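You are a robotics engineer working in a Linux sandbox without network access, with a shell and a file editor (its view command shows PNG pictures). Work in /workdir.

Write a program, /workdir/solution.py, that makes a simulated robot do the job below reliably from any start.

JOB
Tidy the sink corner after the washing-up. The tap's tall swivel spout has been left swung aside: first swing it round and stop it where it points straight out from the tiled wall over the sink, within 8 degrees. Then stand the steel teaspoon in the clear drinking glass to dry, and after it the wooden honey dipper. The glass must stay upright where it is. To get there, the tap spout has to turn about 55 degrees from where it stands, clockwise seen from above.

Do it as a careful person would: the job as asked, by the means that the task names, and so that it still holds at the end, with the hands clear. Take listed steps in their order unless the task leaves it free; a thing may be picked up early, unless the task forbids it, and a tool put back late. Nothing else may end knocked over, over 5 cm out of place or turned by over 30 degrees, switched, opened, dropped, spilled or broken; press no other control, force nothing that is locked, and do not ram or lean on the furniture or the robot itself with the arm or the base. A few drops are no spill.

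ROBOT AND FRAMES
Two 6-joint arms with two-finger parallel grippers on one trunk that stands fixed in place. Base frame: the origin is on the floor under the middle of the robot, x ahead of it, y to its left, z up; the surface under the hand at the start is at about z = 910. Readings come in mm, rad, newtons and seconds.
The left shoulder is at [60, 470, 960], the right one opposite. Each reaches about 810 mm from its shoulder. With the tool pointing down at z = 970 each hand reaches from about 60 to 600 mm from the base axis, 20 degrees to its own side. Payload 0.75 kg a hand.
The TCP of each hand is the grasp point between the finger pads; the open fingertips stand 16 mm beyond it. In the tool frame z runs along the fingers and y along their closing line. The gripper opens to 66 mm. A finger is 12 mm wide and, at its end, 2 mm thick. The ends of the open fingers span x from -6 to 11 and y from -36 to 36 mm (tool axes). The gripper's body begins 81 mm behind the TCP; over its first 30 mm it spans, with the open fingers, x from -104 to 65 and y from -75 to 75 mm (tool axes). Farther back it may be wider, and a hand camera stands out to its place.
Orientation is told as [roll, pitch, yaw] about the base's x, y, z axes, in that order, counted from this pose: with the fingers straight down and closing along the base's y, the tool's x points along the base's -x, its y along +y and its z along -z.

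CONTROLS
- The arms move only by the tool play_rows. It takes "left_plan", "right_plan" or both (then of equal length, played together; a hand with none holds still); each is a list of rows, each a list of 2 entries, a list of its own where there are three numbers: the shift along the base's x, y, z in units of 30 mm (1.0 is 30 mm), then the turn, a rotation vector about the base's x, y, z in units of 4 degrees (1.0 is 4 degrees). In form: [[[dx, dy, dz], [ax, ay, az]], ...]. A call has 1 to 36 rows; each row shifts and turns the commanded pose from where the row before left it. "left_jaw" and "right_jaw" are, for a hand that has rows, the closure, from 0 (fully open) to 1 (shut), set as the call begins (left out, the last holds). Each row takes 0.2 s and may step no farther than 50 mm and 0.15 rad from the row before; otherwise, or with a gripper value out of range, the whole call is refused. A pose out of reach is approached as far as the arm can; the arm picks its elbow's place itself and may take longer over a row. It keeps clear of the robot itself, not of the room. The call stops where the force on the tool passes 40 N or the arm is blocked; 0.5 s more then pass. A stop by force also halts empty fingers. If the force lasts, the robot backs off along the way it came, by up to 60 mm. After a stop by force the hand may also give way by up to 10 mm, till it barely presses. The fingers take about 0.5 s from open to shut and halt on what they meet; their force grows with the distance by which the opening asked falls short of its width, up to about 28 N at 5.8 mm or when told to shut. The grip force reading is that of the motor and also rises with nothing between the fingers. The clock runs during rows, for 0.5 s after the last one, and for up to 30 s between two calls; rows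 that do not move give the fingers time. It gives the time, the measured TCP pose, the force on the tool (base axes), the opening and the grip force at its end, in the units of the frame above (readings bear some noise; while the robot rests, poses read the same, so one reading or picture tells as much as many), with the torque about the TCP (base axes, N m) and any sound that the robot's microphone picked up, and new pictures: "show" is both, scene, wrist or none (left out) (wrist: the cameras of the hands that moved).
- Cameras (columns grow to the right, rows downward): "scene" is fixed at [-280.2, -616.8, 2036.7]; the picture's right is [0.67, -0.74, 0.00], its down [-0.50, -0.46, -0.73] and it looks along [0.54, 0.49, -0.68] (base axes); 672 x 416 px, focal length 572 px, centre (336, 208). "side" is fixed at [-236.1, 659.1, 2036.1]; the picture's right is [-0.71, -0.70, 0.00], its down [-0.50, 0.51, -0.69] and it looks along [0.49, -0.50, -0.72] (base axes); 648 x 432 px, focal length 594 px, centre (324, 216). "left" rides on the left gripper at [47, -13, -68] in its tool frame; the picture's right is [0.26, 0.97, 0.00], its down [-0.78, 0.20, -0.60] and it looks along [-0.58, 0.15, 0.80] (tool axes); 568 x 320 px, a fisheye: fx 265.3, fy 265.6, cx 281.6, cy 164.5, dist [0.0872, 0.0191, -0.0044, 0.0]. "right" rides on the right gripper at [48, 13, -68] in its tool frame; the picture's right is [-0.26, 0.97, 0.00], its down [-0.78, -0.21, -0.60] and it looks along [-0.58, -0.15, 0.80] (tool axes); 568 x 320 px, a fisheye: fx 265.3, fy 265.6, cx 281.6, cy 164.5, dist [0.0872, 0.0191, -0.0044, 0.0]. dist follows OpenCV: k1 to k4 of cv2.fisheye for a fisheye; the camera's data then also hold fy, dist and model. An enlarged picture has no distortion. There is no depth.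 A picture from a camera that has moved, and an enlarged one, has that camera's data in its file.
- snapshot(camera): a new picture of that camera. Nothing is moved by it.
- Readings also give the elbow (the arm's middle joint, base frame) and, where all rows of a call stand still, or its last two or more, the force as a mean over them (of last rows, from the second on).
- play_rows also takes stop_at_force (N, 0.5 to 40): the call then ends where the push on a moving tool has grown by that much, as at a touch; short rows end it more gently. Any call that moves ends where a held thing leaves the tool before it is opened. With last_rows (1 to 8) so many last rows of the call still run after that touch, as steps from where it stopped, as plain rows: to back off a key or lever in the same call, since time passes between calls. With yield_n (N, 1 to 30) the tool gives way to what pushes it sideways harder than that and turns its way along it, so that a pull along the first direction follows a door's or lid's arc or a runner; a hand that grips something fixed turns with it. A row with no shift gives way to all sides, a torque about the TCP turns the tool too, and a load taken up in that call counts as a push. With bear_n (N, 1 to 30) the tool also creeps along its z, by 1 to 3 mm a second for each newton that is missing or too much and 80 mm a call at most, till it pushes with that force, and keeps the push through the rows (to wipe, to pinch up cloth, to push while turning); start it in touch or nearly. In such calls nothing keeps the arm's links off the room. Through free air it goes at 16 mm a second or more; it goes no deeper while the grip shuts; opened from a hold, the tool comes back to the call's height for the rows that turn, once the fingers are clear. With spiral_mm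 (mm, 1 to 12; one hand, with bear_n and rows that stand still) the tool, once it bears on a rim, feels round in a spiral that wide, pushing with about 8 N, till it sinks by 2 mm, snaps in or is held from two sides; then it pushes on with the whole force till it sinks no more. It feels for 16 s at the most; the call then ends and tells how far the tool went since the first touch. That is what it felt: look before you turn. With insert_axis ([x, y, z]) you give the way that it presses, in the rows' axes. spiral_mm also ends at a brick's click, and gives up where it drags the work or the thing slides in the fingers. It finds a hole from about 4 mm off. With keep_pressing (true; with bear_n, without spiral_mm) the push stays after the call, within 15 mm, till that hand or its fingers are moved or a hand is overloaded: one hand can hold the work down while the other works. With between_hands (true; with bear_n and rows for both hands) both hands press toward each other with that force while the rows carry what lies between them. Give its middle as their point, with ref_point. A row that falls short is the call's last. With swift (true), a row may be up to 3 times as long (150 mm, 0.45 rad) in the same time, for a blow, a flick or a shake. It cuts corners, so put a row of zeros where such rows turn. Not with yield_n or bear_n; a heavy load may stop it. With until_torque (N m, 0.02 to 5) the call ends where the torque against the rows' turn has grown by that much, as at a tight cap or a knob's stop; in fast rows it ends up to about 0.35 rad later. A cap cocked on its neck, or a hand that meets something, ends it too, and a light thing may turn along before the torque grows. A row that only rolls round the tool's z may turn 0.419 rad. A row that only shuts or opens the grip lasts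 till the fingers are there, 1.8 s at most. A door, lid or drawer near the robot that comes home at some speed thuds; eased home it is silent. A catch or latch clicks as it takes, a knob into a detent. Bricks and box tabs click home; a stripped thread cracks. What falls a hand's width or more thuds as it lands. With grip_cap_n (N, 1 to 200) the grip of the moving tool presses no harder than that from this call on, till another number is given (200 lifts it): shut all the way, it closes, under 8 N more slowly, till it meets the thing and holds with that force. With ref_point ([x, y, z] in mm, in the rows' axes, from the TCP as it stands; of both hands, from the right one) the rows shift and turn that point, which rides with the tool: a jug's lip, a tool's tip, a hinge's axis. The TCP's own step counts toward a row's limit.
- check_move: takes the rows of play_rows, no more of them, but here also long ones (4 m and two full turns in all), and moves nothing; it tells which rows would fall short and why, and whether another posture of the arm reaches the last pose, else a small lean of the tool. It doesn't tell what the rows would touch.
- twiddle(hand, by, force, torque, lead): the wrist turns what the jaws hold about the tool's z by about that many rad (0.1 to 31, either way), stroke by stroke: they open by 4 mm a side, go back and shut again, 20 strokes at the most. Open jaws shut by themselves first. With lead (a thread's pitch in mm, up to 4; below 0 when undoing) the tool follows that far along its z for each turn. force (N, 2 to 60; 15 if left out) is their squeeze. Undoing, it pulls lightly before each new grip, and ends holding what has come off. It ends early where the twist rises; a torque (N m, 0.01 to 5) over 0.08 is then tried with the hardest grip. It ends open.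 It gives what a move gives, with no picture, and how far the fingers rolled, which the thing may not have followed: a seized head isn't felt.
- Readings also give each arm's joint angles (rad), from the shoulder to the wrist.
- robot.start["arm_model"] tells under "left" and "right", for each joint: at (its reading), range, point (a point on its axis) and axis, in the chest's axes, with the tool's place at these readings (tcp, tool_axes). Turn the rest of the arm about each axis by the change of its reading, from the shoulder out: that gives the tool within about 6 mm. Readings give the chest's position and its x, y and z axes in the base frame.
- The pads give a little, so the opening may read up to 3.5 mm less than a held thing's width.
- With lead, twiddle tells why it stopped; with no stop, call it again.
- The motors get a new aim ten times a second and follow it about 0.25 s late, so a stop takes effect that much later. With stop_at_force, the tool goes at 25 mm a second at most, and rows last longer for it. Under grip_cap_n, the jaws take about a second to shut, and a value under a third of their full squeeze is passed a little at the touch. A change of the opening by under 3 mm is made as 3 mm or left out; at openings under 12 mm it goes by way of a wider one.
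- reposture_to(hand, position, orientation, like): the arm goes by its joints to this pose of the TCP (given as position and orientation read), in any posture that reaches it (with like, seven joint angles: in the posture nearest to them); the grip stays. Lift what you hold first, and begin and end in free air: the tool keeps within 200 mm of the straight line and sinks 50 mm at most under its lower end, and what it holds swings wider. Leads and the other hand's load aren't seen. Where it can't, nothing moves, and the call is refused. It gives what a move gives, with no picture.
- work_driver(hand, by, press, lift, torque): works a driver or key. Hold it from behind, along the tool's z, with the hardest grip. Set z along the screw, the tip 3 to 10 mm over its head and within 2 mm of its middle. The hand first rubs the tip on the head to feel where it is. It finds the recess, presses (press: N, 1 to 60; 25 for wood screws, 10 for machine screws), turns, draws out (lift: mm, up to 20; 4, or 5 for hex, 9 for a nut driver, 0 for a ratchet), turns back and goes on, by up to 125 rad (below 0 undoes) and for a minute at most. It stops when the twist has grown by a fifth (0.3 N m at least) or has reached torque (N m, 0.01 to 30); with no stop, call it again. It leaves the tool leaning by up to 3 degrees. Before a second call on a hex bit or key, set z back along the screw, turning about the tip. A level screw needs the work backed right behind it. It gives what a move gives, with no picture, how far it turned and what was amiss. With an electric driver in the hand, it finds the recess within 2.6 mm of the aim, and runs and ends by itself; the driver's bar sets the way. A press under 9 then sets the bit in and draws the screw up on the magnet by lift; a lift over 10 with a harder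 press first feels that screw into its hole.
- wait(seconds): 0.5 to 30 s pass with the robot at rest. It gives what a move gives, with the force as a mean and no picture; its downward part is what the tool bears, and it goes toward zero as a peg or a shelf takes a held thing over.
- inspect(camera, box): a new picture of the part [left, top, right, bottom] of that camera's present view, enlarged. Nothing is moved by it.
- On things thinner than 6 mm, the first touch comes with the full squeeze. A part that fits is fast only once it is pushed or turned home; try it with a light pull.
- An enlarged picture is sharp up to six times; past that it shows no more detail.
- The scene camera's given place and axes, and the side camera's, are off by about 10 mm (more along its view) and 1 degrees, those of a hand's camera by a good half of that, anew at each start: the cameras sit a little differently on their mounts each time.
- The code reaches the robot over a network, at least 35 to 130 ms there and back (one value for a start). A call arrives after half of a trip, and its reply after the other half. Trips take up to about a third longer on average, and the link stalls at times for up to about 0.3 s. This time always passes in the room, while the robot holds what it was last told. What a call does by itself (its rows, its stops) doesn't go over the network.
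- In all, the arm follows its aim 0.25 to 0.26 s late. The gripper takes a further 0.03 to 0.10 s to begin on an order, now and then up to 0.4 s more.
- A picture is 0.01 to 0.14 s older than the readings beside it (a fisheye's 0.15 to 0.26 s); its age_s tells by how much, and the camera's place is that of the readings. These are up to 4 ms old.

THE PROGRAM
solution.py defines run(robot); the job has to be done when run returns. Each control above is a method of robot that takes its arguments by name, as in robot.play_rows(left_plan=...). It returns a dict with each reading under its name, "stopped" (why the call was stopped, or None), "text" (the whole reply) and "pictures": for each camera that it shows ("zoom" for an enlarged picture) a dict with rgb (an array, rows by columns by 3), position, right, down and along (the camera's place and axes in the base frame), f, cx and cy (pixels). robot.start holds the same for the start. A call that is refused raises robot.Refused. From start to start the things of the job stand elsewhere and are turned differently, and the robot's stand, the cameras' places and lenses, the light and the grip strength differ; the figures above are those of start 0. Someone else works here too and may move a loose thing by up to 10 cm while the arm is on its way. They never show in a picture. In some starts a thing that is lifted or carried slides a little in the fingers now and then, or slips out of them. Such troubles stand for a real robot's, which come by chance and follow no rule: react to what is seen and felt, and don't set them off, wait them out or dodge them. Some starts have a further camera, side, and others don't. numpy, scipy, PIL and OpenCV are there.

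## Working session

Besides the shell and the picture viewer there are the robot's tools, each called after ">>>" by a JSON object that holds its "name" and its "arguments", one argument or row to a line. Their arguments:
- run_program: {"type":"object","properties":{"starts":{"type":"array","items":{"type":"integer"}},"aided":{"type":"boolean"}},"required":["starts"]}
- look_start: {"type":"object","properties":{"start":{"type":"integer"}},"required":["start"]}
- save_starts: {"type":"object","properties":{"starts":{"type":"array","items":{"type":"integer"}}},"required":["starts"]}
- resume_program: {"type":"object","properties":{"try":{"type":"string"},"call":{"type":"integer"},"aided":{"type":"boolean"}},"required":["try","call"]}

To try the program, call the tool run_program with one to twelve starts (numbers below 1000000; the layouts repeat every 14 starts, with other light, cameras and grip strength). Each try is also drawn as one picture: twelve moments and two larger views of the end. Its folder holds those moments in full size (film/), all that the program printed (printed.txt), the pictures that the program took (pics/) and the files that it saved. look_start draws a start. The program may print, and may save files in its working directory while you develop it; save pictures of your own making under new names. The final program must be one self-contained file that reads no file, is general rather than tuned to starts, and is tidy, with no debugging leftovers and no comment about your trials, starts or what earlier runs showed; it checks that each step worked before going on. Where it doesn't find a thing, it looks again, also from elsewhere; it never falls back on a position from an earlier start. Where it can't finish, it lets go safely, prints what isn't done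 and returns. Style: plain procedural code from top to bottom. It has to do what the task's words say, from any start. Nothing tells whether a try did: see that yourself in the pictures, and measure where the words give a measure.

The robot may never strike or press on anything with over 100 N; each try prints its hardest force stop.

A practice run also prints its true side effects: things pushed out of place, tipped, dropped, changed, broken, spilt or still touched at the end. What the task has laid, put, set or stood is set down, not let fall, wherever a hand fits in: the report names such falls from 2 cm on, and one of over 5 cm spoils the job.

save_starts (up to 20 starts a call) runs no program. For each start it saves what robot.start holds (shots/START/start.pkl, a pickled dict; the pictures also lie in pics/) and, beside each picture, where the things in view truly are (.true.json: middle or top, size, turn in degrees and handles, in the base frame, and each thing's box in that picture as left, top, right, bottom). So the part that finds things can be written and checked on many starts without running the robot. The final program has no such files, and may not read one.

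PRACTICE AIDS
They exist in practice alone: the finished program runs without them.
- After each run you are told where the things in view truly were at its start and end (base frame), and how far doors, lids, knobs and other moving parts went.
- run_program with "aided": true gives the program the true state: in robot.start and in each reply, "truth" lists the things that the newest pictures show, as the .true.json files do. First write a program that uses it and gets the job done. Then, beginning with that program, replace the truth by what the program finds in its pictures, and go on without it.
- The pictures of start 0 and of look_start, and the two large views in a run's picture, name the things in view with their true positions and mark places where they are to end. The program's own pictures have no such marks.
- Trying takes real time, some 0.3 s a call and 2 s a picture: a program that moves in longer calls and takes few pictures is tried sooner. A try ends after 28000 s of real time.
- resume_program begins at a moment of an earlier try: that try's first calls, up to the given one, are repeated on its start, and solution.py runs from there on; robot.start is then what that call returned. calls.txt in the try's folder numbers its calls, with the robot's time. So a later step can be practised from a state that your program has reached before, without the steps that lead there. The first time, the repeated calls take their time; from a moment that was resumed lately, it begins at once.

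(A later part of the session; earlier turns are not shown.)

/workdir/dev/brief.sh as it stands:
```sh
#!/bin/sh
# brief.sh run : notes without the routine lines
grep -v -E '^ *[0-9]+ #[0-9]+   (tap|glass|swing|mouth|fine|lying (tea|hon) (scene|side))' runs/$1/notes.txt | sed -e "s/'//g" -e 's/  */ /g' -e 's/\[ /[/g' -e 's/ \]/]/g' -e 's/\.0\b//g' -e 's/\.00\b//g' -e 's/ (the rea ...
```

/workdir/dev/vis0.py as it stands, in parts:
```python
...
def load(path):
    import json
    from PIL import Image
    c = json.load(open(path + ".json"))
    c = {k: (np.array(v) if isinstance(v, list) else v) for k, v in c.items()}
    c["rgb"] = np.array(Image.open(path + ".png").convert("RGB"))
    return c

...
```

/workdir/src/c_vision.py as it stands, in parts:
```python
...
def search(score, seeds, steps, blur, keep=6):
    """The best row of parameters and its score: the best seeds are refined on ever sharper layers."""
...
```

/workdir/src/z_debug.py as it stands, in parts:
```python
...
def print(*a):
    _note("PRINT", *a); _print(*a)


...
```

>>> {"name": "run_program", "arguments": {
  "starts": [46,44,47,48,49,50],
  "aided": true
}}

```text
start 46: the program ran to its end; ended at 437 s after 327 calls; force stops 0; side effects: none; picture: runs/019_start46/film.png
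truly, at the start (base frame, mm): tap spout middle [733.0, 281.0, 1182.0], turned to 55.0 degrees (shut 0.0, open 60.0); teaspoon middle [433.0, -148.0, 917.0], turned 12.0 degrees; tumbler middle [590.0, 12.0, 956.0], turned -42.0 degrees; honey dipper middle [632.0, -191.0, 922.0], turned -22.0 degrees; tea towel middle [488.0, -373.0, 913.0], its own corners [[313.0, -271.0, 911.0], [316.0, -276.0, 913.0], [322.0, -274.0, 914.0], [327.0, -274.0, 916.0]], 27% lying open; mini oven timer dial middle [411.0, 784.0, 1004.0], turned to 0.0 degrees (shut 0.0, open 270.0)
truly, at the end (base frame, mm): tap spout middle [700.0, 348.0, 1182.0], turned to -2.3 degrees (shut 0.0, open 60.0); teaspoon middle [477.0, -136.0, 917.0], turned -2.0 degrees; tumbler middle [590.0, 12.0, 956.0], turned -42.0 degrees; honey dipper middle [632.0, -191.0, 922.0], turned -22.0 degrees; tea towel middle [488.0, -373.0, 913.0], its own corners [[313.0, -271.0, 911.0], [316.0, -276.0, 913.0], [322.0, -274.0, 914.0], [327.0, -274.0, 916.0]], 27% lying open; mini oven timer dial middle [411.0, 784.0, 1004.0], turned to 0.0 degrees (shut 0.0, open 270.0)
truly, parts that move: tap spout turns from 0 (shut) to 60 (open) degrees: 55 at the start, -2.3 to 55 on the way, -2.3 at the end; mini oven timer dial turns from 0 (shut) to 270 (open) degrees: 0 at the start, 0 to 0 on the way, 0 at the end; tap lever turns from 0 (shut) to 40 (open) degrees: 0 at the start, 0 to 0 on the way, 0 at the end; washing-up liquid pump slides from 0 (shut) to 13 (open) mm: -0 at the start, -0 to -0 on the way, -0 at the end; sink unit cupboard door turns from 0 (shut) to 94 (open) degrees: 0 at the start, 0 to 0 on the way, 0 at the end
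Trying again: the teaspoon cannot be stood in the glass with this grip
Trying again: the teaspoon is not under the fingers
Trying again: the right hand lost what it held
Trying again: the fingers missed the teaspoon
Trying again: the right hand lost what it held
Trying again: the teaspoon cannot be stood in the glass with this grip
Gave up: the fingers did not find the counter
Not done: stand the teaspoon in the glass; stand the honey dipper in the glass

start 44: the program ran to its end; ended at 275 s after 297 calls; force stops 0; side effects: none; picture: runs/019_start44/film.png
truly, at the start (base frame, mm): tap spout middle [733.0, 281.0, 1182.0], turned to 55.0 degrees (shut 0.0, open 60.0); teaspoon middle [269.0, -125.0, 917.0], turned 54.0 degrees; tumbler middle [271.0, 40.0, 956.0], turned 125.0 degrees; honey dipper middle [428.0, -113.0, 922.0], turned -87.0 degrees; tea towel middle [488.0, -373.0, 913.0], its own corners [[313.0, -271.0, 911.0], [316.0, -276.0, 913.0], [322.0, -274.0, 914.0], [327.0, -274.0, 916.0]], 27% lying open; mini oven timer dial middle [411.0, 784.0, 1004.0], turned to 0.0 degrees (shut 0.0, open 270.0)
truly, at the end (base frame, mm): tap spout middle [700.0, 348.0, 1182.0], turned to -2.4 degrees (shut 0.0, open 60.0); teaspoon middle [262.0, 49.0, 978.0], turned -50.0 degrees; tumbler middle [271.0, 40.0, 956.0], turned 125.0 degrees; honey dipper middle [287.0, 64.0, 990.0], turned -135.0 degrees; tea towel middle [488.0, -373.0, 913.0], its own corners [[313.0, -271.0, 911.0], [316.0, -276.0, 913.0], [322.0, -274.0, 914.0], [327.0, -274.0, 916.0]], 27% lying open; mini oven temperature dial middle [411.0, 784.0, 1102.0], turned to 0.0 degrees (shut 0.0, open 270.0); mini oven timer dial middle [411.0, 784.0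, 1004.0], turned to 0.0 degrees (shut 0.0, open 270.0)
truly, parts that move: tap spout turns from 0 (shut) to 60 (open) degrees: 55 at the start, -4.9 to 55 on the way, -2.4 at the end; mini oven timer dial turns from 0 (shut) to 270 (open) degrees: 0 at the start, 0 to 0 on the way, 0 at the end; tap lever turns from 0 (shut) to 40 (open) degrees: 0 at the start, 0 to 0 on the way, 0 at the end; washing-up liquid pump slides from 0 (shut) to 13 (open) mm: -0 at the start, -0 to -0 on the way, -0 at the end; sink unit cupboard door turns from 0 (shut) to 94 (open) degrees: 0 at the start, 0 to 0 on the way, 0 at the end; mini oven temperature dial turns from 0 (shut) to 270 (open) degrees: 0 at the start, 0 to 0 on the way, 0 at the end
Done.

start 47: the program ran to its end; ended at 435 s after 459 calls; force stops 0; side effects: none; picture: runs/019_start47/film.png
truly, at the start (base frame, mm): tap spout middle [733.0, 281.0, 1182.0], turned to 55.0 degrees (shut 0.0, open 60.0); teaspoon middle [307.0, -153.0, 917.0], turned -40.0 degrees; tumbler middle [548.0, -1.0, 956.0], turned -61.0 degrees; honey dipper middle [512.0, -223.0, 922.0], turned 176.0 degrees; tea towel middle [488.0, -373.0, 913.0], its own corners [[313.0, -271.0, 911.0], [316.0, -276.0, 913.0], [322.0, -274.0, 914.0], [327.0, -274.0, 916.0]], 27% lying open; mini oven temperature dial middle [411.0, 784.0, 1102.0], turned to 0.0 degrees (shut 0.0, open 270.0); mini oven timer dial middle [411.0, 784.0, 1004.0], turned to 0.0 degrees (shut 0.0, open 270.0)
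truly, at the end (base frame, mm): tap spout middle [700.0, 347.0, 1182.0], turned to -1.2 degrees (shut 0.0, open 60.0); teaspoon middle [540.0, 9.0, 978.0], turned -50.0 degrees; tumbler middle [548.0, -1.0, 956.0], turned -61.0 degrees; honey dipper middle [523.0, 10.0, 989.0], turned -62.0 degrees; tea towel middle [488.0, -373.0, 913.0], its own corners [[313.0, -271.0, 911.0], [316.0, -276.0, 913.0], [322.0, -274.0, 914.0], [327.0, -274.0, 916.0]], 27% lying open; mini oven temperature dial middle [411.0, 784.0, 1102.0], turned to 0.0 degrees (shut 0.0, open 270.0); mini oven timer dial middle [411.0, 784.0, 1004.0], turned to 0.0 degrees (shut 0.0, open 270.0)
truly, parts that move: tap spout turns from 0 (shut) to 60 (open) degrees: 55 at the start, -1.2 to 55 on the way, -1.2 at the end; mini oven temperature dial turns from 0 (shut) to 270 (open) degrees: 0 at the start, 0 to 0 on the way, 0 at the end; mini oven timer dial turns from 0 (shut) to 270 (open) degrees: 0 at the start, 0 to 0 on the way, 0 at the end; tap lever turns from 0 (shut) to 40 (open) degrees: 0 at the start, 0 to 0 on the way, 0 at the end; washing-up liquid pump slides from 0 (shut) to 13 (open) mm: -0 at the start, -0 to -0 on the way, -0 at the end; sink unit cupboard door turns from 0 (shut) to 94 (open) degrees: 0 at the start, 0 to 0 on the way, 0 at the end
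Done.

start 48: the program ran to its end; ended at 536 s after 557 calls; force stops 0; side effects: none; picture: runs/019_start48/film.png
truly, at the start (base frame, mm): tap spout middle [733.0, 281.0, 1182.0], turned to 55.0 degrees (shut 0.0, open 60.0); teaspoon middle [314.0, -37.0, 917.0], turned -123.0 degrees; tumbler middle [569.0, 3.0, 956.0], turned -81.0 degrees; honey dipper middle [474.0, -196.0, 922.0], turned 6.0 degrees; tea towel middle [488.0, -373.0, 913.0], its own corners [[313.0, -271.0, 911.0], [316.0, -276.0, 913.0], [322.0, -274.0, 914.0], [327.0, -274.0, 916.0]], 27% lying open; mini oven temperature dial middle [411.0, 784.0, 1102.0], turned to 0.0 degrees (shut 0.0, open 270.0); mini oven timer dial middle [411.0, 784.0, 1004.0], turned to 0.0 degrees (shut 0.0, open 270.0)
truly, at the end (base frame, mm): tap spout middle [700.0, 347.0, 1182.0], turned to -1.2 degrees (shut 0.0, open 60.0); teaspoon middle [569.0, -13.0, 978.0], turned 86.0 degrees; tumbler middle [565.0, 0.0, 956.0], turned -81.0 degrees; honey dipper middle [544.0, -24.0, 989.0], turned 59.0 degrees; tea towel middle [488.0, -373.0, 913.0], its own corners [[313.0, -271.0, 911.0], [316.0, -276.0, 913.0], [322.0, -274.0, 914.0], [327.0, -274.0, 916.0]], 27% lying open; mini oven temperature dial middle [411.0, 784.0, 1102.0], turned to 0.0 degrees (shut 0.0, open 270.0); mini oven timer dial middle [411.0, 784.0, 1004.0], turned to 0.0 degrees (shut 0.0, open 270.0)
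truly, parts that move: tap spout turns from 0 (shut) to 60 (open) degrees: 55 at the start, -1.2 to 55 on the way, -1.2 at the end; mini oven temperature dial turns from 0 (shut) to 270 (open) degrees: 0 at the start, 0 to 0 on the way, 0 at the end; mini oven timer dial turns from 0 (shut) to 270 (open) degrees: 0 at the start, 0 to 0 on the way, 0 at the end; tap lever turns from 0 (shut) to 40 (open) degrees: 0 at the start, 0 to 0 on the way, 0 at the end; washing-up liquid pump slides from 0 (shut) to 13 (open) mm: -0 at the start, -0 to -0 on the way, -0 at the end
Trying again: the teaspoon does not go down into the glass
Done.

start 49: the program ran to its end; ended at 376 s after 397 calls; force stops 0; side effects: none; picture: runs/019_start49/film.png
truly, at the start (base frame, mm): tap spout middle [733.0, 281.0, 1182.0], turned to 55.0 degrees (shut 0.0, open 60.0); teaspoon middle [402.0, -160.0, 917.0], turned 145.0 degrees; tumbler middle [414.0, -29.0, 956.0], turned -38.0 degrees; honey dipper middle [593.0, -228.0, 922.0], turned -174.0 degrees; tea towel middle [488.0, -373.0, 913.0], its own corners [[313.0, -271.0, 911.0], [316.0, -276.0, 913.0], [322.0, -274.0, 914.0], [327.0, -274.0, 916.0]], 27% lying open; mini oven temperature dial middle [411.0, 784.0, 1102.0], turned to 0.0 degrees (shut 0.0, open 270.0); mini oven timer dial middle [411.0, 784.0, 1004.0], turned to 0.0 degrees (shut 0.0, open 270.0)
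truly, at the end (base frame, mm): tap spout middle [700.0, 347.0, 1182.0], turned to -1.2 degrees (shut 0.0, open 60.0); teaspoon middle [407.0, -17.0, 978.0], turned -82.0 degrees; tumbler middle [414.0, -29.0, 956.0], turned -38.0 degrees; honey dipper middle [434.0, -12.0, 990.0], turned -144.0 degrees; tea towel middle [488.0, -373.0, 913.0], its own corners [[313.0, -271.0, 911.0], [316.0, -276.0, 913.0], [322.0, -274.0, 914.0], [327.0, -274.0, 916.0]], 27% lying open; mini oven temperature dial middle [411.0, 784.0, 1102.0], turned to 0.0 degrees (shut 0.0, open 270.0); mini oven timer dial middle [411.0, 784.0, 1004.0], turned to 0.0 degrees (shut 0.0, open 270.0)
truly, parts that move: tap spout turns from 0 (shut) to 60 (open) degrees: 55 at the start, -4.2 to 55 on the way, -1.2 at the end; mini oven temperature dial turns from 0 (shut) to 270 (open) degrees: 0 at the start, 0 to 0 on the way, 0 at the end; mini oven timer dial turns from 0 (shut) to 270 (open) degrees: 0 at the start, 0 to 0 on the way, 0 at the end; tap lever turns from 0 (shut) to 40 (open) degrees: 0 at the start, 0 to 0 on the way, 0 at the end; washing-up liquid pump slides from 0 (shut) to 13 (open) mm: -0 at the start, -0 to -0 on the way, -0 at the end
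Trying again: the fingers missed the honey dipper
Trying again: the fingers missed the honey dipper
Done.

start 50: the program ran to its end; ended at 347 s after 337 calls; force stops 0; side effects: none; picture: runs/019_start50/film.png
truly, at the start (base frame, mm): tap spout middle [733.0, 231.0, 1182.0], turned to 55.0 degrees (shut 0.0, open 60.0); teaspoon middle [294.0, -25.0, 917.0], turned 6.0 degrees; tumbler middle [455.0, -24.0, 956.0], turned 44.0 degrees; honey dipper middle [399.0, -233.0, 922.0], turned 50.0 degrees; mini oven temperature dial middle [411.0, 733.0, 1102.0], turned to 0.0 degrees (shut 0.0, open 270.0); tea towel middle [488.0, -423.0, 913.0], its own corners [[313.0, -321.0, 911.0], [316.0, -326.0, 913.0], [322.0, -324.0, 914.0], [327.0, -324.0, 916.0]], 27% lying open
truly, at the end (base frame, mm): tap spout middle [700.0, 292.0, 1182.0], turned to 2.4 degrees (shut 0.0, open 60.0); teaspoon middle [468.0, -26.0, 977.0], turned 173.0 degrees; tumbler middle [455.0, -24.0, 956.0], turned 44.0 degrees; honey dipper middle [480.0, -16.0, 990.0], turned 178.0 degrees; mini oven temperature dial middle [411.0, 733.0, 1102.0], turned to 0.0 degrees (shut 0.0, open 270.0); tea towel middle [488.0, -423.0, 913.0], its own corners [[313.0, -321.0, 911.0], [316.0, -326.0, 913.0], [322.0, -324.0, 914.0], [327.0, -324.0, 916.0]], 27% lying open
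truly, parts that move: tap spout turns from 0 (shut) to 60 (open) degrees: 55 at the start, 2.4 to 55.1 on the way, 2.4 at the end; mini oven temperature dial turns from 0 (shut) to 270 (open) degrees: 0 at the start, 0 to 0 on the way, 0 at the end; tap lever turns from 0 (shut) to 40 (open) degrees: 0 at the start, 0 to 0 on the way, 0 at the end; washing-up liquid pump slides from 0 (shut) to 13 (open) mm: -0 at the start, -0 to -0 on the way, -0 at the end; sink unit cupboard door turns from 0 (shut) to 94 (open) degrees: 0 at the start, 0 to 0 on the way, 0 at the end
Done.
```

```bash
cd /workdir && dev/brief.sh 019_start46 200 | sed -n '5,200p'
```

```text
 40 #45 SPOUT -1.70 true -2.30
 40 #55 PLAN teaspoon right cost 1.62 tilt 15 side 1 stub 42 roll 0 lay None
 60 #58 lying tea right err [6.3 7.7] 0 sure 0.70
 66 #63 lying tea right close err [4.3 5.7] 0 sure 0.78
 76 #75 touch [0.4 0.2 0.1] [-3.3, -2.3, 11.1]
 78 #76 shut 6.20 23.20
 93 #88 held 6 [scene 0.87, side 0.75, left 0.80] sure [51. 51. 60.] d [2.9 -23.1 -5.] stub 60.90 turn 3 tip [-6.6 -12.7 160.4] mid [-16.3 -14.9 229.7] true [-14. -14. 226.] tilt 94 yaw -1 z [1064, 12
 93 #88 PRINT Trying again: the teaspoon cannot be stood in the glass with this grip
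 118 #104 touch [1.3 1.3 -0.1] [0.9, 3.3, 8.9]
 123 #107 LAID
 138 #122 PLAN teaspoon right cost 1.63 tilt 15 side 1 stub 42 roll 0 lay None
 156 #125 lying tea right err [7.3 8.2] 0 sure 0.71
 161 #130 lying tea right close err [-89.8 -45.2] 11 sure 0.21
 161 #130 PRINT Trying again: the teaspoon is not under the fingers
 176 #146 PLAN teaspoon right cost 1.57 tilt 15 side 1 stub 42 roll 0 lay None
 195 #149 lying tea right err [8.2 7.] -0 sure 0.71
 199 #153 lying tea right close err [4. 7.] -0 sure 0.75
 212 #168 touch [-0.1 -0.4 0.2] [3.4, 4.4, 1.4]
 214 #169 shut 6.20 22.80
 216 #170 STOPPED stopped in row 6 (right hand): the held thing left the tool; the commanded pose is now the measured one [(right, [-6.4, -5.8, -3.5], array([54.]))]
 216 #170 PRINT Trying again: the right hand lost what it held
 226 #183 PLAN teaspoon right cost 1.58 tilt 15 side 1 stub 42 roll 0 lay None
 245 #186 lying tea right err [6.8 6.8] 1 sure 0.61
 250 #191 lying tea right close err [-0.3 4.8] 2 sure 0.63
 261 #203 touch [-0.8 0.4 6.3] [8.3, 7, -3.5]
 263 #204 shut 0 18.30
 263 #204 PRINT Trying again: the fingers missed the teaspoon
 276 #219 PLAN teaspoon right cost 1.57 tilt 15 side 1 stub 42 roll 0 lay None
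 295 #222 lying tea right err [7.8 7.6] 1 sure 0.64
 300 #227 lying tea right close err [2.6 5.4] 2 sure 0.62
 313 #242 touch [0.1 0.8 0.2] [1.4, 1.2, 1.7]
 314 #243 shut 6 22.60
 319 #246 STOPPED stopped in row 6 (right hand): the held thing left the tool; the commanded pose is now the measured one [(right, [16.2, 11.4, 9.2], array([30.]))]
 319 #246 PRINT Trying again: the right hand lost what it held
 329 #259 PLAN teaspoon right cost 1.60 tilt 15 side 1 stub 42 roll 0 lay None
 348 #262 lying tea right err [6.6 6.7] 1 sure 0.61
 355 #269 lying tea right close err [3.8 6.] 2 sure 0.70
 366 #282 touch [0.4 0.5 -0.] [-1.5, -2.1, 10.3]
 368 #283 shut 6 23.20
 384 #296 held 6 [scene 0.87, side 0.75, left 0.78] sure [48. 32. 60.] d [2.2 -16.7 -2.] stub 52.38 turn 6 tip [-9.7 -17.2 145.1] mid [-16.3 -10.5 214.5] true [-13. -14. 210.] tilt 90 yaw -10 z [1049,
 384 #296 PRINT Trying again: the teaspoon cannot be stood in the glass with this grip
 403 #303 PRINT Gave up: the fingers did not find the counter
 416 #319 touch [1.1 0.6 0.] [5.7, 5.4, 12.7]
 422 #322 LAID
 437 #327 PRINT Not done: stand the teaspoon in the glass; stand the honey dipper in the glass
 437 #327 END real 880 cpu 88 rss 291 true [-113. -148. 7.] tilt 18 yaw -2 z [906, 929] glass [590, 12] | true [42. -203. 12.] tilt 0 yaw -22 z [910, 934]
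```

```bash
cd /workdir && cat > dev/t_sink.py <<'E'
import sys,os,pickle,numpy as np
np.set_printoptions(precision=1,suppress=True,linewidth=250)
for run in sorted(os.listdir('/workdir/runs')):
    if not any(run.startswith(a) for a in sys.argv[2:]) or not os.path.exists(f'/workdir/runs/{run}/log.pkl'): continue
    for l in pickle.load(open(f'/workdir/runs/{run}/log.pkl','rb')):
        if l['tag']=='sink' and l['step']==float(sys.argv[1]):
            z=np.array([s['p'][2] for s in l['steps']]); f=np.array([s['f'][2] for s in l['steps']])
            print(run[4:],'#%d'%l['k'],l['hand'][0],'B' if l['r'] else '-','left %.0f'%(z[-1]-l['goal'][2]-(25 if l['step']==3 else 0)),'dz',' '.join('%.1f'%v for v in -np.diff(z)),'| f',' '.join('%.0f'%v for v in f))
E
python dev/t_sink.py 3 019
```

```text
start44 #80 r B left 2 dz -0.6 0.5 2.5 2.9 2.7 3.1 2.3 0.1 -0.1 | f -0 3 7 7 6 6 7 10 17 21
start44 #215 l B left 0 dz -0.5 5.5 1.2 3.4 2.5 1.0 2.2 3.1 0.3 0.1 | f -2 6 5 5 5 6 6 6 7 11 13
start46 #74 r B left 0 dz 3.3 2.6 2.7 2.7 3.2 2.8 0.5 -0.0 | f 6 7 7 8 7 7 7 15 18
start46 #103 r B left -0 dz 2.2 1.8 1.1 2.9 3.5 2.3 3.1 2.5 0.4 0.3 | f -3 2 4 7 6 8 6 7 6 13 18
start46 #167 r B left 0 dz 0.4 1.0 4.7 1.3 2.0 2.3 1.4 1.1 3.1 -0.0 0.1 | f 0 2 2 2 2 2 2 2 2 5 6 11
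start46 #202 r B left 7 dz -0.5 0.9 3.7 3.2 3.4 0.6 -0.1 | f -3 0 3 2 0 1 2 2
start46 #241 r B left 0 dz 0.4 1.3 3.1 3.5 0.4 2.8 1.7 0.9 1.2 1.1 0.1 -0.0 | f 1 2 3 3 3 2 3 2 4 4 4 9 12
start46 #281 r B left -0 dz 0.6 2.5 2.9 2.8 3.5 3.1 2.8 0.5 0.2 | f 6 6 6 6 6 7 5 7 15 18
start46 #303 r B left 31 dz -0.3 0.6 | f -5 -0 6
start46 #318 r B left -0 dz 1.9 1.9 3.1 2.2 2.5 2.8 0.9 1.6 1.3 1.3 -0.0 -0.0 | f 6 6 6 6 7 7 8 13 16 17 17 19 20
start47 #59 r B left 0 dz 2.4 3.6 2.7 3.7 3.0 1.9 -0.0 -0.0 | f 6 7 6 6 6 6 11 18 21
start47 #386 r B left 1 dz 0.3 1.8 3.3 6.0 3.6 0.5 0.7 0.1 | f -4 1 4 6 6 6 4 12 15
start48 #79 l B left 1 dz -0.3 0.1 3.3 4.3 0.9 2.3 2.8 0.5 1.2 -0.1 | f -6 -1 1 3 2 1 3 2 3 6 8
start48 #278 l B left -0 dz 1.1 1.3 2.1 2.4 4.8 3.3 3.4 1.6 1.8 -0.0 0.1 | f -6 -0 3 4 6 6 5 6 6 13 15 17
start48 #327 l B left 1 dz -0.5 2.3 4.5 2.3 0.8 3.6 1.2 2.4 1.6 0.2 1.5 -0.0 -0.1 | f -8 2 3 2 3 3 3 2 3 4 4 7 10 12
start48 #473 r B left -0 dz 0.3 2.7 1.8 0.2 1.8 1.4 1.8 1.1 2.2 1.9 2.9 0.1 0.1 | f 1 2 2 3 4 4 5 6 6 6 6 9 14 19
start49 #69 r B left -7 dz 1.6 1.8 2.4 2.6 1.2 4.5 1.9 3.3 4.3 0.3 0.1 | f 5 5 5 6 6 7 5 7 7 2 8 13
start49 #194 r B left 3 dz 1.3 2.7 2.2 5.1 0.8 1.7 0.1 -0.0 | f 2 2 6 6 6 5 13 16 18
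start49 #211 r B left 4 dz 3.5 3.3 1.8 1.1 1.0 5.1 1.9 1.1 -0.0 | f -2 -2 -2 -1 4 6 5 7 12 16
start49 #246 r B left 9 dz -0.4 2.4 4.0 3.4 0.4 0.6 | f -4 -3 1 1 0 2 2
start49 #280 r B left 12 dz 2.2 2.1 0.1 0.7 | f 1 1 1 1 2
start49 #315 r B left -6 dz 4.9 1.8 4.2 3.0 2.1 3.0 2.9 2.8 0.2 0.1 | f 6 7 7 7 6 6 7 6 6 13 19
start50 #67 r B left 1 dz 1.4 3.1 3.5 3.6 2.9 2.4 0.7 -0.0 | f 0 6 7 7 6 6 6 9 19
start50 #246 r B left 1 dz 2.4 2.6 3.3 3.0 2.6 1.2 -0.0 0.1 | f 6 6 7 7 6 7 16 20 25
```

```bash
cd /workdir && python dev/t_sink.py 4 019 | cut -c1-220; echo; python dev/t_sink.py 5 019 | cut -c1-220; echo;  python dev/t_sink.py 12 019 | cut -c1-200; python - <<'E'
import pickle,numpy as np
for l in pickle.load(open('/workdir/runs/019_start46/log.pkl','rb')):
    if l['tag']=='sink' and l['k'] in (303,318): print([s['w'] for s in l['steps']],[s['p'].round().tolist() for s in l['steps']][:3], l['goal'], l['T']['teaspoon'])
E
```

```text
start44 #160 r B left 6 dz 5.5 1.6 4.6 3.8 3.8 1.5 0.2 0.2 | f 6 5 5 5 5 6 7 8 10
start44 #275 l B left 7 dz 4.2 4.2 3.5 4.4 3.6 4.1 0.1 -0.0 | f 7 7 7 7 8 7 8 10 13
start47 #334 r B left 5 dz 2.8 5.2 4.1 4.1 3.9 0.9 0.1 | f 5 6 5 6 6 6 7 8
start47 #439 r - left -0 dz 6.5 3.7 3.2 2.3 5.0 4.4 4.8 1.6 2.2 | f 6 4 5 5 5 6 6 4 6 6
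start48 #416 l - left 0 dz 5.7 2.9 2.9 3.9 3.7 4.4 1.3 | f 6 6 6 6 6 6 6 6
start48 #534 r B left 7 dz 4.1 4.6 3.3 3.9 3.8 0.2 0.2 | f 5 6 5 6 5 6 7 9
start49 #144 r - left 0 dz 4.9 3.7 4.5 3.5 4.2 3.5 | f 6 7 6 6 7 7 6
start49 #376 r B left 3 dz 3.0 3.4 4.3 3.4 3.7 4.7 1.3 0.4 0.2 | f 8 7 6 7 6 7 6 9 12 12
start50 #196 r - left -1 dz 4.2 4.3 3.9 4.7 3.6 4.1 3.9 2.5 | f 6 5 5 6 6 5 5 5 5
start50 #316 r B left 7 dz 3.8 4.3 3.3 3.8 4.7 3.9 3.4 1.2 0.2 | f 6 6 6 6 6 6 5 6 7 8

start44 #145 r - left -1 dz -3.5 2.0 3.1 2.9 2.0 0.6 1.9 4.9 4.7 3.7 6.3 5.0 3.9 4.7 5.7 4.6 6.1 5.3 4.4 4.6 4.4 | f -7 -0 3 2 3 4 4 6 5 5 7 6 5 5 6 5 5 6 5 5 5 6
start44 #260 l - left 1 dz 4.8 3.1 6.4 3.4 3.4 5.1 3.0 3.3 2.8 4.1 4.4 4.3 4.5 4.9 4.6 5.3 4.6 | f 7 7 6 6 6 6 6 7 6 6 8 6 6 6 7 7 7 7
start47 #139 r B left 15 dz 3.1 10.3 9.0 3.6 7.7 4.6 4.8 5.8 4.8 2.5 1.7 -0.9 | f -2 5 4 2 2 2 2 2 2 2 2 2 5
start47 #218 r B left 65 dz 1.7 3.5 2.8 3.2 2.2 0.5 3.6 -1.0 -1.2 | f 0 1 1 1 1 1 2 3 4 5
start47 #320 r - left -0 dz 1.8 -1.2 -1.2 1.0 0.1 3.6 4.1 7.0 3.2 2.3 4.7 5.0 4.2 4.4 6.0 5.4 5.2 4.4 4.7 6.3 4.7 | f 1 -0 2 3 4 3 2 3 1 3 6 5 6 5 5 4 5 6 5 6 6 5
start47 #423 r - left 0 dz 4.4 4.9 6.2 4.3 5.1 5.5 5.0 4.5 5.5 4.9 4.9 5.4 | f 6 6 6 6 5 5 7 6 5 6 6 6 6
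start48 #149 l B left 51 dz 3.7 4.0 4.2 4.8 2.2 2.7 0.2 1.5 | f -0 2 1 2 1 0 2 2 3
start48 #204 l B left 70 dz -2.6 3.6 3.0 1.5 2.3 1.9 0.5 0.3 | f -8 0 1 1 3 3 3 4 4
start48 #254 l B left 44 dz -2.9 5.2 1.4 5.4 2.3 1.3 3.8 2.3 -1.0 | f -7 3 3 3 2 2 3 3 3 4
start48 #402 l - left 1 dz 1.7 6.7 6.5 5.0 5.0 2.3 1.4 5.3 4.0 4.8 4.9 5.9 3.9 6.1 4.4 2.8 | f -1 4 6 6 7 6 6 7 6 6 6 6 5 6 6 6 6
start48 #520 r - left 1 dz -0.1 4.4 4.8 5.6 4.5 4.3 4.7 5.7 4.8 4.9 5.3 5.2 5.1 4.6 5.0 | f -2 4 6 5 5 6 6 5 5 5 6 6 5 6 6 5
start49 #131 r - left 0 dz -0.0 4.0 6.8 4.9 4.4 3.1 6.9 3.9 4.1 6.1 4.6 5.4 3.9 5.5 5.3 4.7 2.7 | f -6 8 6 7 7 7 7 7 7 7 7 6 7 7 6 7 5 6
start49 #360 r - left -1 dz 3.8 5.7 6.9 3.4 3.1 2.6 2.6 4.4 3.5 3.8 3.5 4.3 1.8 3.1 4.6 1.3 3.3 4.6 3.5 | f 8 6 7 6 6 7 6 6 6 5 6 5 6 6 7 5 6 7 7 8
start50 #130 r B left 61 dz -1.3 4.7 0.8 3.7 1.7 3.6 0.1 1.4 | f -6 2 2 2 3 3 2 6 5
start50 #181 r - left 1 dz 3.2 3.6 4.4 2.3 2.4 4.3 4.0 4.7 5.2 4.8 5.3 5.4 5.2 4.7 5.3 4.2 5.2 | f 3 4 6 5 6 6 6 6 6 5 6 6 5 7 5 5 6 6
start50 #300 r - left 1 dz 1.3 4.0 4.8 7.1 4.3 4.2 5.0 5.1 6.1 2.3 4.6 5.4 6.4 | f -4 4 6 6 7 6 7 6 6 7 6 7 6 6

start44 #106 r - left 0 dz 3.8 9.9 7.6 5.8 7.6 3.5 | f -6 4 5 4 5 5 6
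start44 #236 l - left -1 dz 6.0 14.4 12.7 9.5 | f -9 8 8 8 7
start47 #87 r - left -3 dz 4.9 14.1 13.8 12.5 | f -8 6 6 6 5
start47 #166 r B left 5 dz 12.4 8.5 9.3 6.8 -0.8 0.7 | f 3 3 3 3 3 3 5
start47 #254 r B left 5 dz 12.4 12.2 10.3 2.1 1.0 | f 1 3 3 2 2 3
start47 #404 r - left -0 dz 12.0 12.2 11.8 6.8 | f 5 5 5 5 6
start48 #102 l - left -3 dz 11.9 13.6 12.8 2.8 4.4 | f -5 6 7 6 5 7
start48 #176 l B left 3 dz 7.8 11.4 11.1 8.7 -0.2 -0.5 | f -3 6 5 3 3 4 2
start48 #226 l - left -1 dz 17.1 16.9 10.9 | f 6 7 7 6
start48 #348 l - left 1 dz 7.6 16.3 11.1 15.5 | f -2 7 7 7 4
start48 #496 r - left -0 dz 8.6 8.3 6.9 5.1 2.3 11.8 | f 1 2 3 3 3 6 6
start49 #89 r - left 1 dz 10.4 11.6 15.6 8.9 | f -6 6 6 5 5
start49 #333 r - left -7 dz 15.3 20.7 12.1 | f -14 8 9 9
start50 #100 r B left 3 dz 10.1 11.3 9.8 6.3 5.4 -0.4 -0.7 | f 5 5 4 4 4 5 2 2
start50 #157 r B left 3 dz 11.3 11.6 8.2 5.5 -0.3 -0.5 | f 2 5 4 4 5 3 3
start50 #264 r - left -9 dz 11.0 18.3 23.0 | f -12 8 7 6
[6.0, 6.0, 1.8] [[445.0, -124.0, 958.0], [446.0, -125.0, 958.0], [447.0, -124.0, 958.0]] [ 446.4 -125.8  901.8] {'name': 'teaspoon', 'centre': [476.0, -124.0, 945.0], 'size': [140.0, 29.0, 14.0], 'yaw': 5.0, 'tilt': 87, 'foot_top_z': [930.0, 961.0], 'handles': [[456.0, -126.0, 945.0]]}
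[1.8, 1.8, 1.8, 1.8, 1.8, 1.8, 1.8, 1.8, 2.0, 2.0, 1.8, 1.8, 1.8] [[447.0, -126.0, 946.0], [447.0, -126.0, 944.0], [447.0, -126.0, 942.0]] [ 446.4 -125.8  901.8] {'name': 'teaspoon', 'centre': [475.0, -124.0, 920.0], 'size': [140.0, 29.0, 14.0], 'yaw': 6.0, 'tilt': 86, 'foot_top_z': [900.0, 941.0], 'handles': [[456.0, -127.0, 919.0]]}
```

```bash
cd /workdir && dev/brief.sh 019_start48 200 | sed -n '5,200p' | cut -c1-190
```

```text
 41 #42 SPOUT -0.51 true -1.20
 41 #54 PLAN teaspoon left cost 1.71 tilt 20 side 1 stub 42 roll 0 lay None
 59 #57 lying tea left err [-5.1 -4.1] 1 sure 0.52
 65 #63 lying tea left close err [-4.1 0.] 1 sure 0.71
 80 #80 touch [0. 0.1 0.9] [6.7, -9.3, 0.4]
 82 #81 shut 6.20 32.70
 97 #94 held 6.20 [scene 0.80, side 0.75, right 0.78] sure [41. 30. 60.] d [1.4 8.8 -2.4] stub 43.50 turn 3 tip [1.4 11.3 156.5] mid [-14.7 9. 224.6] true [-15. 2. 226.] tilt 91 yaw 14 z [10
 97 #94 SPOT [-9. -1.5 0.] lean 9@-160 err 4 pitch 16 short [2.4] room [4.] cost 1.22
 108 #102 sink 12 [-0.2 -0.5 -2.7] [10.3, -6.8, 6.6]
 108 #109 held 6.20 [scene 0.69, side 0.59, right 0.74] sure [33. 26. 55.] d [0.9 -7.7 0.7] stub 38.61 turn 7 tip [-21. -8.7 103.4] mid [-23.8 -9.5 173.3] true [-22. -9. 178.] tilt 91 yaw 9 
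 114 #120 held 6.20 [scene 0.68, side 0.58, right 0.79] sure [42. 32. 57.] d [-2.8 6.8 -2.7] stub 45.36 turn 3 tip [-6.9 3.1 111.5] mid [-22.6 4.5 179.7] true [-20. -1. 182.] tilt 94 yaw 2 z
 120 #130 held 6.20 [scene 0.70, side 0.66, right 0.76] sure [35. 25. 57.] d [0.7 -3.8 7.6] stub 43.65 turn 3 tip [-12.9 -6.3 115.3] mid [-21.7 -6.5 184.8] true [-18. -8. 181.] tilt 91 yaw 1
 127 #141 held 6.20 [scene 0.70, side 0.60, right 0.78] sure [34. 44. 44.] d [2.3 6.5 -2.9] stub 40.77 turn 4 tip [0.2 6.9 111.3] mid [-15.8 6.1 179.4] true [-17. -2. 181.] tilt 91 yaw 14 z 
 137 #149 sink 5 blocked [-1.4 0.9 51.1] [11.1, -6.8, 3.3]
 137 #156 held 6.20 [scene 0.74, side 0.60, right 0.76] sure [41. 40. 49.] d [-2.6 -8.1 -3.] stub 42.48 turn 4 tip [-11.1 -4.4 87.8] mid [-28.7 -8.5 155.5] true [-28. -11. 158.] tilt 92 yaw 
 149 #167 held 6.50 [scene 0.81, side 0.83, right 0.78] sure [42. 39. 43.] d [2.1 7.5 7.] stub 39.18 turn 4 tip [13.6 8.7 166.7] mid [11.4 22.7 235.3] true [15. 19. 237.] tilt 94 yaw -87 z [
 149 #167 SPOT [1.5 9. 0.] lean 9@80 err 2 pitch 16 short [0.] room [4.1] cost 1.39
 164 #176 sink 12 blocked [-0.1 2.1 2.9] [10.4, -14.5, 2.4]
 165 #184 held 6.50 [scene 0.68, side 0.80, right 0.80] sure [47. 53. 36.] d [1. -4.1 2.5] stub 42.90 turn 2 tip [-0.9 7. 116.8] mid [-0.6 18.1 185.9] true [1. 16. 183.] tilt 94 yaw -86 z [1
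 172 #196 held 6.50 [scene 0.71, side 0.79, right 0.79] sure [50. 49. 43.] d [0.6 -1. 0.2] stub 41.97 turn 1 tip [3.1 8.9 117.1] mid [0.9 20.4 186.1] true [3. 20. 185.] tilt 96 yaw -76 z [10
 181 #204 sink 5 blocked [-1.4 1.2 69.8] [5.6, -7, 4.1]
 181 #211 held 6.50 [scene 0.70, side 0.80, right 0.78] sure [40. 44. 40.] d [-1. 2.1 -2.8] stub 42.96 turn 1 tip [2.4 7.1 106.2] mid [-1.9 22.4 174.4] true [0. 19. 174.] tilt 98 yaw -71 z [
 193 #222 held 6.50 [scene 0.79, side 0.82, right 0.77] sure [39. 23. 58.] d [-2.8 0. 1.4] stub 43.08 turn 0 tip [-9.5 -3. 163.7] mid [-20.1 -5.9 232.9] true [-17. -9. 224.] tilt 88 yaw 27 z
 193 #222 SPOT [-9. -3. 0.] lean 9@-140 err 1 pitch 18 short [2.1] room [4.] cost 1.13
 204 #226 sink 12 [0.8 -0.7 -1.5] [11.8, -7.5, 5.6]
 204 #233 held 6.50 [scene 0.74, side 0.65, right 0.74] sure [34. 27. 43.] d [0.5 1.2 -3.7] stub 45.33 turn 1 tip [-11.3 -0.1 107.9] mid [-19.4 -6.1 177.2] true [-17. -11. 171.] tilt 87 yaw 
 212 #245 held 6.50 [scene 0.77, side 0.65, right 0.74] sure [30. 28. 60.] d [0.4 -1.6 -6.] stub 44.13 turn 1 tip [-10.4 -4.3 99.9] mid [-18.5 -8.1 169.3] true [-16. -12. 172.] tilt 88 yaw 2
 223 #254 sink 5 blocked [-0.5 1.1 44.3] [9.1, -5.2, 4]
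 223 #261 held 6.50 [scene 0.76, side 0.57, right 0.74] sure [34. 31. 55.] d [-0.8 0. 2.4] stub 41.88 turn 0 tip [-5.8 -4.5 83.1] mid [-17. -6.2 152.2] true [-15. -11. 154.] tilt 91 yaw 13 z
 228 #262 PRINT Trying again: the teaspoon does not go down into the glass
 251 #279 touch [0.8 -0.9 -0.2] [2.8, -2.3, 7.6]
 256 #282 LAID
 268 #299 PLAN teaspoon left cost 1.70 tilt 20 side 1 stub 42 roll 0 lay None
 286 #302 lying tea left err [-5.3 -2.8] -1 sure 0.61
 292 #308 lying tea left close err [-1.4 4.1] -0 sure 0.70
 309 #328 touch [0.1 0.1 1.3] [3.8, -3.3, 3.7]
 311 #329 shut 6.50 33.10
 325 #341 held 6.50 [scene 0.77, side 0.71, right 0.78] sure [44. 31. 47.] d [0. 1.5 -3.] stub 42.60 turn 3 tip [-3.1 6.5 137.8] mid [-14.2 0.9 206.7] true [-11. -1. 204.] tilt 91 yaw 17 z [
 325 #341 SPOT [-9. -3. 0.] lean 9@-140 err 2 pitch 18 short [1.7] room [4.] cost 1.11
 339 #348 sink 12 [0. -0.1 0.9] [9.8, -5.8, 4.5]
 339 #355 held 6.50 [scene 0.69, side 0.66, right 0.75] sure [40. 30. 46.] d [-0.6 -1.3 1.4] stub 43.35 turn 5 tip [-13.9 -10.2 113.3] mid [-21.5 -9.5 182.9] true [-16. -9. 178.] tilt 93 yaw
 347 #367 held 6.50 [scene 0.70, side 0.66, right 0.76] sure [27. 31. 56.] d [3.6 4.3 -4.5] stub 40.41 turn 4 tip [2.5 5.9 107.1] mid [-12.3 -0.5 175.2] true [-13. -5. 178.] tilt 89 yaw 25 z
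 354 #377 held 6.50 [scene 0.70, side 0.68, right 0.74] sure [35. 20. 55.] d [-5.7 -2. 4.6] stub 43.44 turn 2 tip [-14.8 -8.5 111.9] mid [-25.5 -10.7 181.1] true [-20. -13. 177.] tilt 90 yaw
 359 #386 held 6.50 [scene 0.70, side 0.66, right 0.75] sure [38. 35. 42.] d [4.2 0.2 -3.4] stub 41.97 turn 6 tip [-1. 8.7 109.1] mid [-13. -2.8 177.1] true [-13. -8. 177.] tilt 88 yaw 34 z 
 376 #402 sink 5 [0.4 0.9 0.5] [6, -1.5, 6.1]
 376 #409 held 6.50 [scene 0.67, side 0.49, right 0.68] sure [43. 25. 49.] d [1. 2.3 -3.4] stub 45.39 turn 2 tip [-4.3 -4.1 38.5] mid [-19. -13.3 106.3] true [-21. -20. 106.] tilt 89 yaw 29 
 385 #416 sink 4 [-0.4 -0. 0.4] [4.4, -1, 6]
 385 #423 held 6.50 [scene 0.69, side 0.51, right 0.55] sure [37. 28. 48.] d [2.2 2.5 1.8] stub 49.20 turn 2 tip [-8.9 -1.6 18.8] mid [-20.9 -11.6 87.] true [-20. -17. 81.] tilt 89 yaw 28 z 
 403 #436 STOOD [scene 0.78, side 0.78, right 0.74] [27. 52. 39.] hd 82 mid [-4. -13.5 68.7] true [-1. -12. 67.] tilt 55 yaw 79 z [915, 1040]
 415 #451 PLAN honey dipper right cost 1.22 tilt 15 side 1 stub 24 roll 0 lay None
 432 #454 lying hon right err [3.2 -6.8] -4 sure 0.87
 436 #458 lying hon right close err [-2.3 -9.4] -4 sure 0.91
 450 #474 touch [-0. 0. -0.3] [-4.4, -2.7, 13]
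 452 #475 shut 7.30 32.70
 468 #488 held 7.30 [scene 0.38, side 0.80, left 0.71] sure [72. 79.] d [9.5 -5.2 9.] stub 18.06 turn 5 tip [29.3 -5. 156.] mid [26.1 -19. 224.7] true [25. -22. 220.] tilt 104 yaw 72 z [1059
 468 #488 STOOD [] [49. 42.] hd 80 mid [-1.6 -9.9 67.7] true [-1. -12. 67.] tilt 55 yaw 79 z [915, 1040]
 468 #488 SPOT [-13.5 -3. 0.] lean 9@-120 err 4 pitch 3 short [0.] room [2.6] cost 1.01
 480 #496 sink 12 [-1.1 -1.9 -0.4] [1, 2.1, 6.4]
 481 #505 held 7.30 [scene 0.65, side 0.74, left 0.73] sure [52. 75. 84.] d [-3.5 4. -5.2] stub 19.80 turn 2 tip [-14.2 -3.2 104.6] mid [-21.3 -10.4 174.] true [-19. -16. 172.] tilt 101 yaw 
 497 #520 sink 5 [-0.1 -0.1 0.8] [2.4, 2.2, 5.1]
 497 #527 held 7.30 [scene 0.54, side 0.72, left 0.69] sure [67. 50. 78.] d [4.8 -3.1 -5.4] stub 22.95 turn 3 tip [-11.6 -2.1 33.9] mid [-17.2 -12. 103.1] true [-17. -17. 100.] tilt 101 yaw 
 506 #534 sink 4 blocked [-0.7 -0.3 6.8] [1.7, 1.5, 9.4]
 506 #541 held 7.30 [scene 0.57, side 0.72, left 0.68] sure [42. 47. 72.] d [0.6 0.6 -0.6] stub 22.95 turn 2 tip [-10.2 -4.1 13.3] mid [-17.2 -12.7 82.6] true [-18. -17. 81.] tilt 102 yaw 53
 525 #554 STOOD [scene 0.73, side 0.72, left 0.67] [27. 68. 81.] hd 55 mid [-21.2 -21.2 78.9] true [-21. -24. 79.] tilt 108 yaw 59 z [918, 1059]
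 536 #557 PRINT Done.
 536 #557 END real 1134 cpu 128 rss 407 true [4. -13. 68.] tilt 54 yaw 86 z [916, 1039] glass [565, 0] | true [-21. -24. 79.] tilt 108 yaw 59 z [918, 1059]
```

```bash
cd /workdir && cat > dev/t_stub.py <<'E'
import sys,os,re
for run in sorted(os.listdir('/workdir/runs')):
    f=f'/workdir/runs/{run}/notes.txt'
    if run<sys.argv[1] or not os.path.exists(f): continue
    out=[]; cur=None
    for l in open(f):
        m=re.search(r'PLAN (\w+).* (left|right) cost.*tilt (\S+) side (\S+) stub (\S+)',l)
        if m: cur=dict(n=m[1],h=m[2][0],tilt=float(m[3]),side=float(m[4]),stub=float(m[5]),st=[],w=None,lost=False); out.append(cur)
        if cur is None: continue
        m=re.search(r'  shut (\S+)',l)
        if m: cur['w']=float(m[1])
        m=re.search(r'  held (\S+) .* stub (\S+)',l)
        if m: cur['st'].append(float(m[2])); cur['w2']=float(m[1])
        if 'lost what' in l: cur['lost']=True
    import numpy as np
    print(run,' '.join('%s%+.0f/%+.0f w%.1f%s%s%s'%(c['h'],c['tilt'],c['side'],c['w'],' st%.0f'%np.median(c['st']) if c['st'] else '',' W%.1f'%c['w2'] if c['st'] and abs(c['w2']-c['w'])>1.5 else '',' LOST' if c['lost'] else '')+';' for c in out if c['n']==sys.argv[2] and c['w'] is not None and c['stub']<60))
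E
python dev/t_stub.py 010 teaspoon
```

```text
011_start1 
011_start10 
011_start13 
011_start14 
011_start15 
011_start20 
011_start26 
011_start27 
011_start28 
011_start30 
011_start33 
011_start5 
012_start12 r+10/-1 w7.0 st35;
012_start13 l+25/-1 w6.5 st43;
012_start5 r+10/+1 w28.4; r+10/+1 w27.9; r+10/+1 w6.1 st49;
012_start6 l+15/+1 w6.7 st42;
013_start10 r+20/-1 w6.5 st43;
013_start11 r+20/+1 w6.8 st40;
013_start3 l+0/+1 w6.1 st51;
013_start4 r+15/+1 w6.3 st48;
013_start8 r+20/+1 w6.5 st48;
013_start9 r+5/-1 w7.4 st32;
016_start31 r+10/-1 w6.6 st45;
016_start32 r+20/+1 w6.3 st43;
016_start34 l+15/+1 w6.1 st47; l+15/+1 w6.1 st49; l+15/+1 w6.1 st42;
016_start37 r+0/+1 w6.2 st45;
016_start38 r+20/-1 w6.8 LOST; r+20/-1 w1.2 st31;
016_start39 r+15/+1 w7.0 st27;
017_start35 r+20/-1 w7.4 LOST; r+20/-1 w7.0 st35;
017_start36 r+20/+1 w6.1 LOST;
017_start40 r+0/-1 w8.0 st24 W2.2;
017_start41 l+25/+1 w6.3 st45;
017_start42 r+20/+1 w6.8 st41;
017_start43 l+20/-1 w6.9 st39;
018_start35 r+30/-1 w7.4 LOST; r+20/+1 w7.0 st38 W1.5;
018_start36 r+20/-1 w7.2 st25;
018_start40 r+5/+1 w6.4 st48;
018_start44 r+15/-1 w7.0 st35;
018_start45 r+15/-1 w7.3 st36;
018_start46 r+15/+1 w6.2 st50; r+15/+1 w6.5 st52; r+15/+1 w6.5 st51;
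019_start44 r+15/-1 w6.8 st40;
019_start46 r+15/+1 w6.2 st61; r+15/+1 w6.2 LOST; r+15/+1 w0.0; r+15/+1 w6.0 LOST; r+15/+1 w6.0 st52;
019_start47 r+10/-1 w7.0 st38;
019_start48 l+20/+1 w6.2 st43; l+20/+1 w6.5 st43;
019_start49 r+20/+1 w6.5 st50;
019_start50 r+15/-1 w6.3 st49;
```

```bash
cd /workdir && python dev/t_stub.py 012 honey; grep -n "STUB" src/*.py | grep -v z_debug | wc -l
```

```text
012_start12 r+15/-1 w7.4 st24;
012_start13 r+20/+1 w7.6 st18;
012_start5 r+0/+1 w7.1 st28;
012_start6 r+10/-1 w7.8 st18;
013_start10 r+15/-1 w7.2 st34;
013_start11 r-10/+1 w7.4 st23;
013_start3 r+10/+1 w7.5 st34;
013_start4 r+25/+1 w7.3 st28;
013_start8 r+20/-1 w7.6 st23;
013_start9 r+15/-1 w7.8 st14;
016_start31 r+5/-1 w7.3 st19;
016_start32 r+30/-1 w7.0; l+10/-1 w7.7 st7;
016_start34 r+10/-1 w7.5 st28;
016_start37 r+5/-1 w7.5 st19;
016_start38 r-10/+1 w7.4 st24;
016_start39 r+10/+1 w7.5 st20;
017_start35 r+15/+1 w7.8 st18;
017_start36 
017_start40 r+10/-1 w8.0 st7;
017_start41 r+20/+1 w7.3 st26;
017_start42 r+10/+1 w7.6 st18;
017_start43 r+15/+1 w7.3 st29;
018_start35 r+15/+1 w0.0; r+15/+1 w7.8 st16;
018_start36 r+15/-1 w7.5 st23;
018_start40 r+10/-1 w7.6 st11;
018_start44 l+35/-1 w0.0; l+35/-1 w7.7 st16;
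018_start45 r+10/+1 w7.3 st26;
018_start46 r+30/+1 w7.5 st32;
019_start44 l+35/-1 w7.6 st17;
019_start46 
019_start47 r-10/+1 w7.3 st27;
019_start48 r+15/+1 w7.3 st21;
019_start49 r+20/+1 w0.0; r+20/+1 w0.0; r+20/+1 w7.4 st30;
019_start50 r+15/-1 w7.3 st24;
9
```

```bash
cd /workdir && cat > dev/t_glass.py <<'E'
import sys,os,pickle,numpy as np
for run in sorted(os.listdir('/workdir/runs')):
    if run<sys.argv[1] or not os.path.exists(f'/workdir/runs/{run}/log.pkl'): continue
    prev=None
    for l in pickle.load(open(f'/workdir/runs/{run}/log.pkl','rb')):
        t=l['T'].get('tumbler')
        if t is None: continue
        c=np.array(t['centre'])
        if prev is not None and np.abs(c-prev[0]).max()>1.5: print(run,'moved',c-prev[0],'between',prev[1],'and',(l['tag'],l['k']))
        prev=c,(l['tag'],l['k'])
E
python dev/t_glass.py 016
```

```text
017_start40 moved [-8. -5.  0.] between ('held', 170) and ('stood', 184)
019_start48 moved [-4. -3.  0.] between ('held', 409) and ('sink', 416)
```

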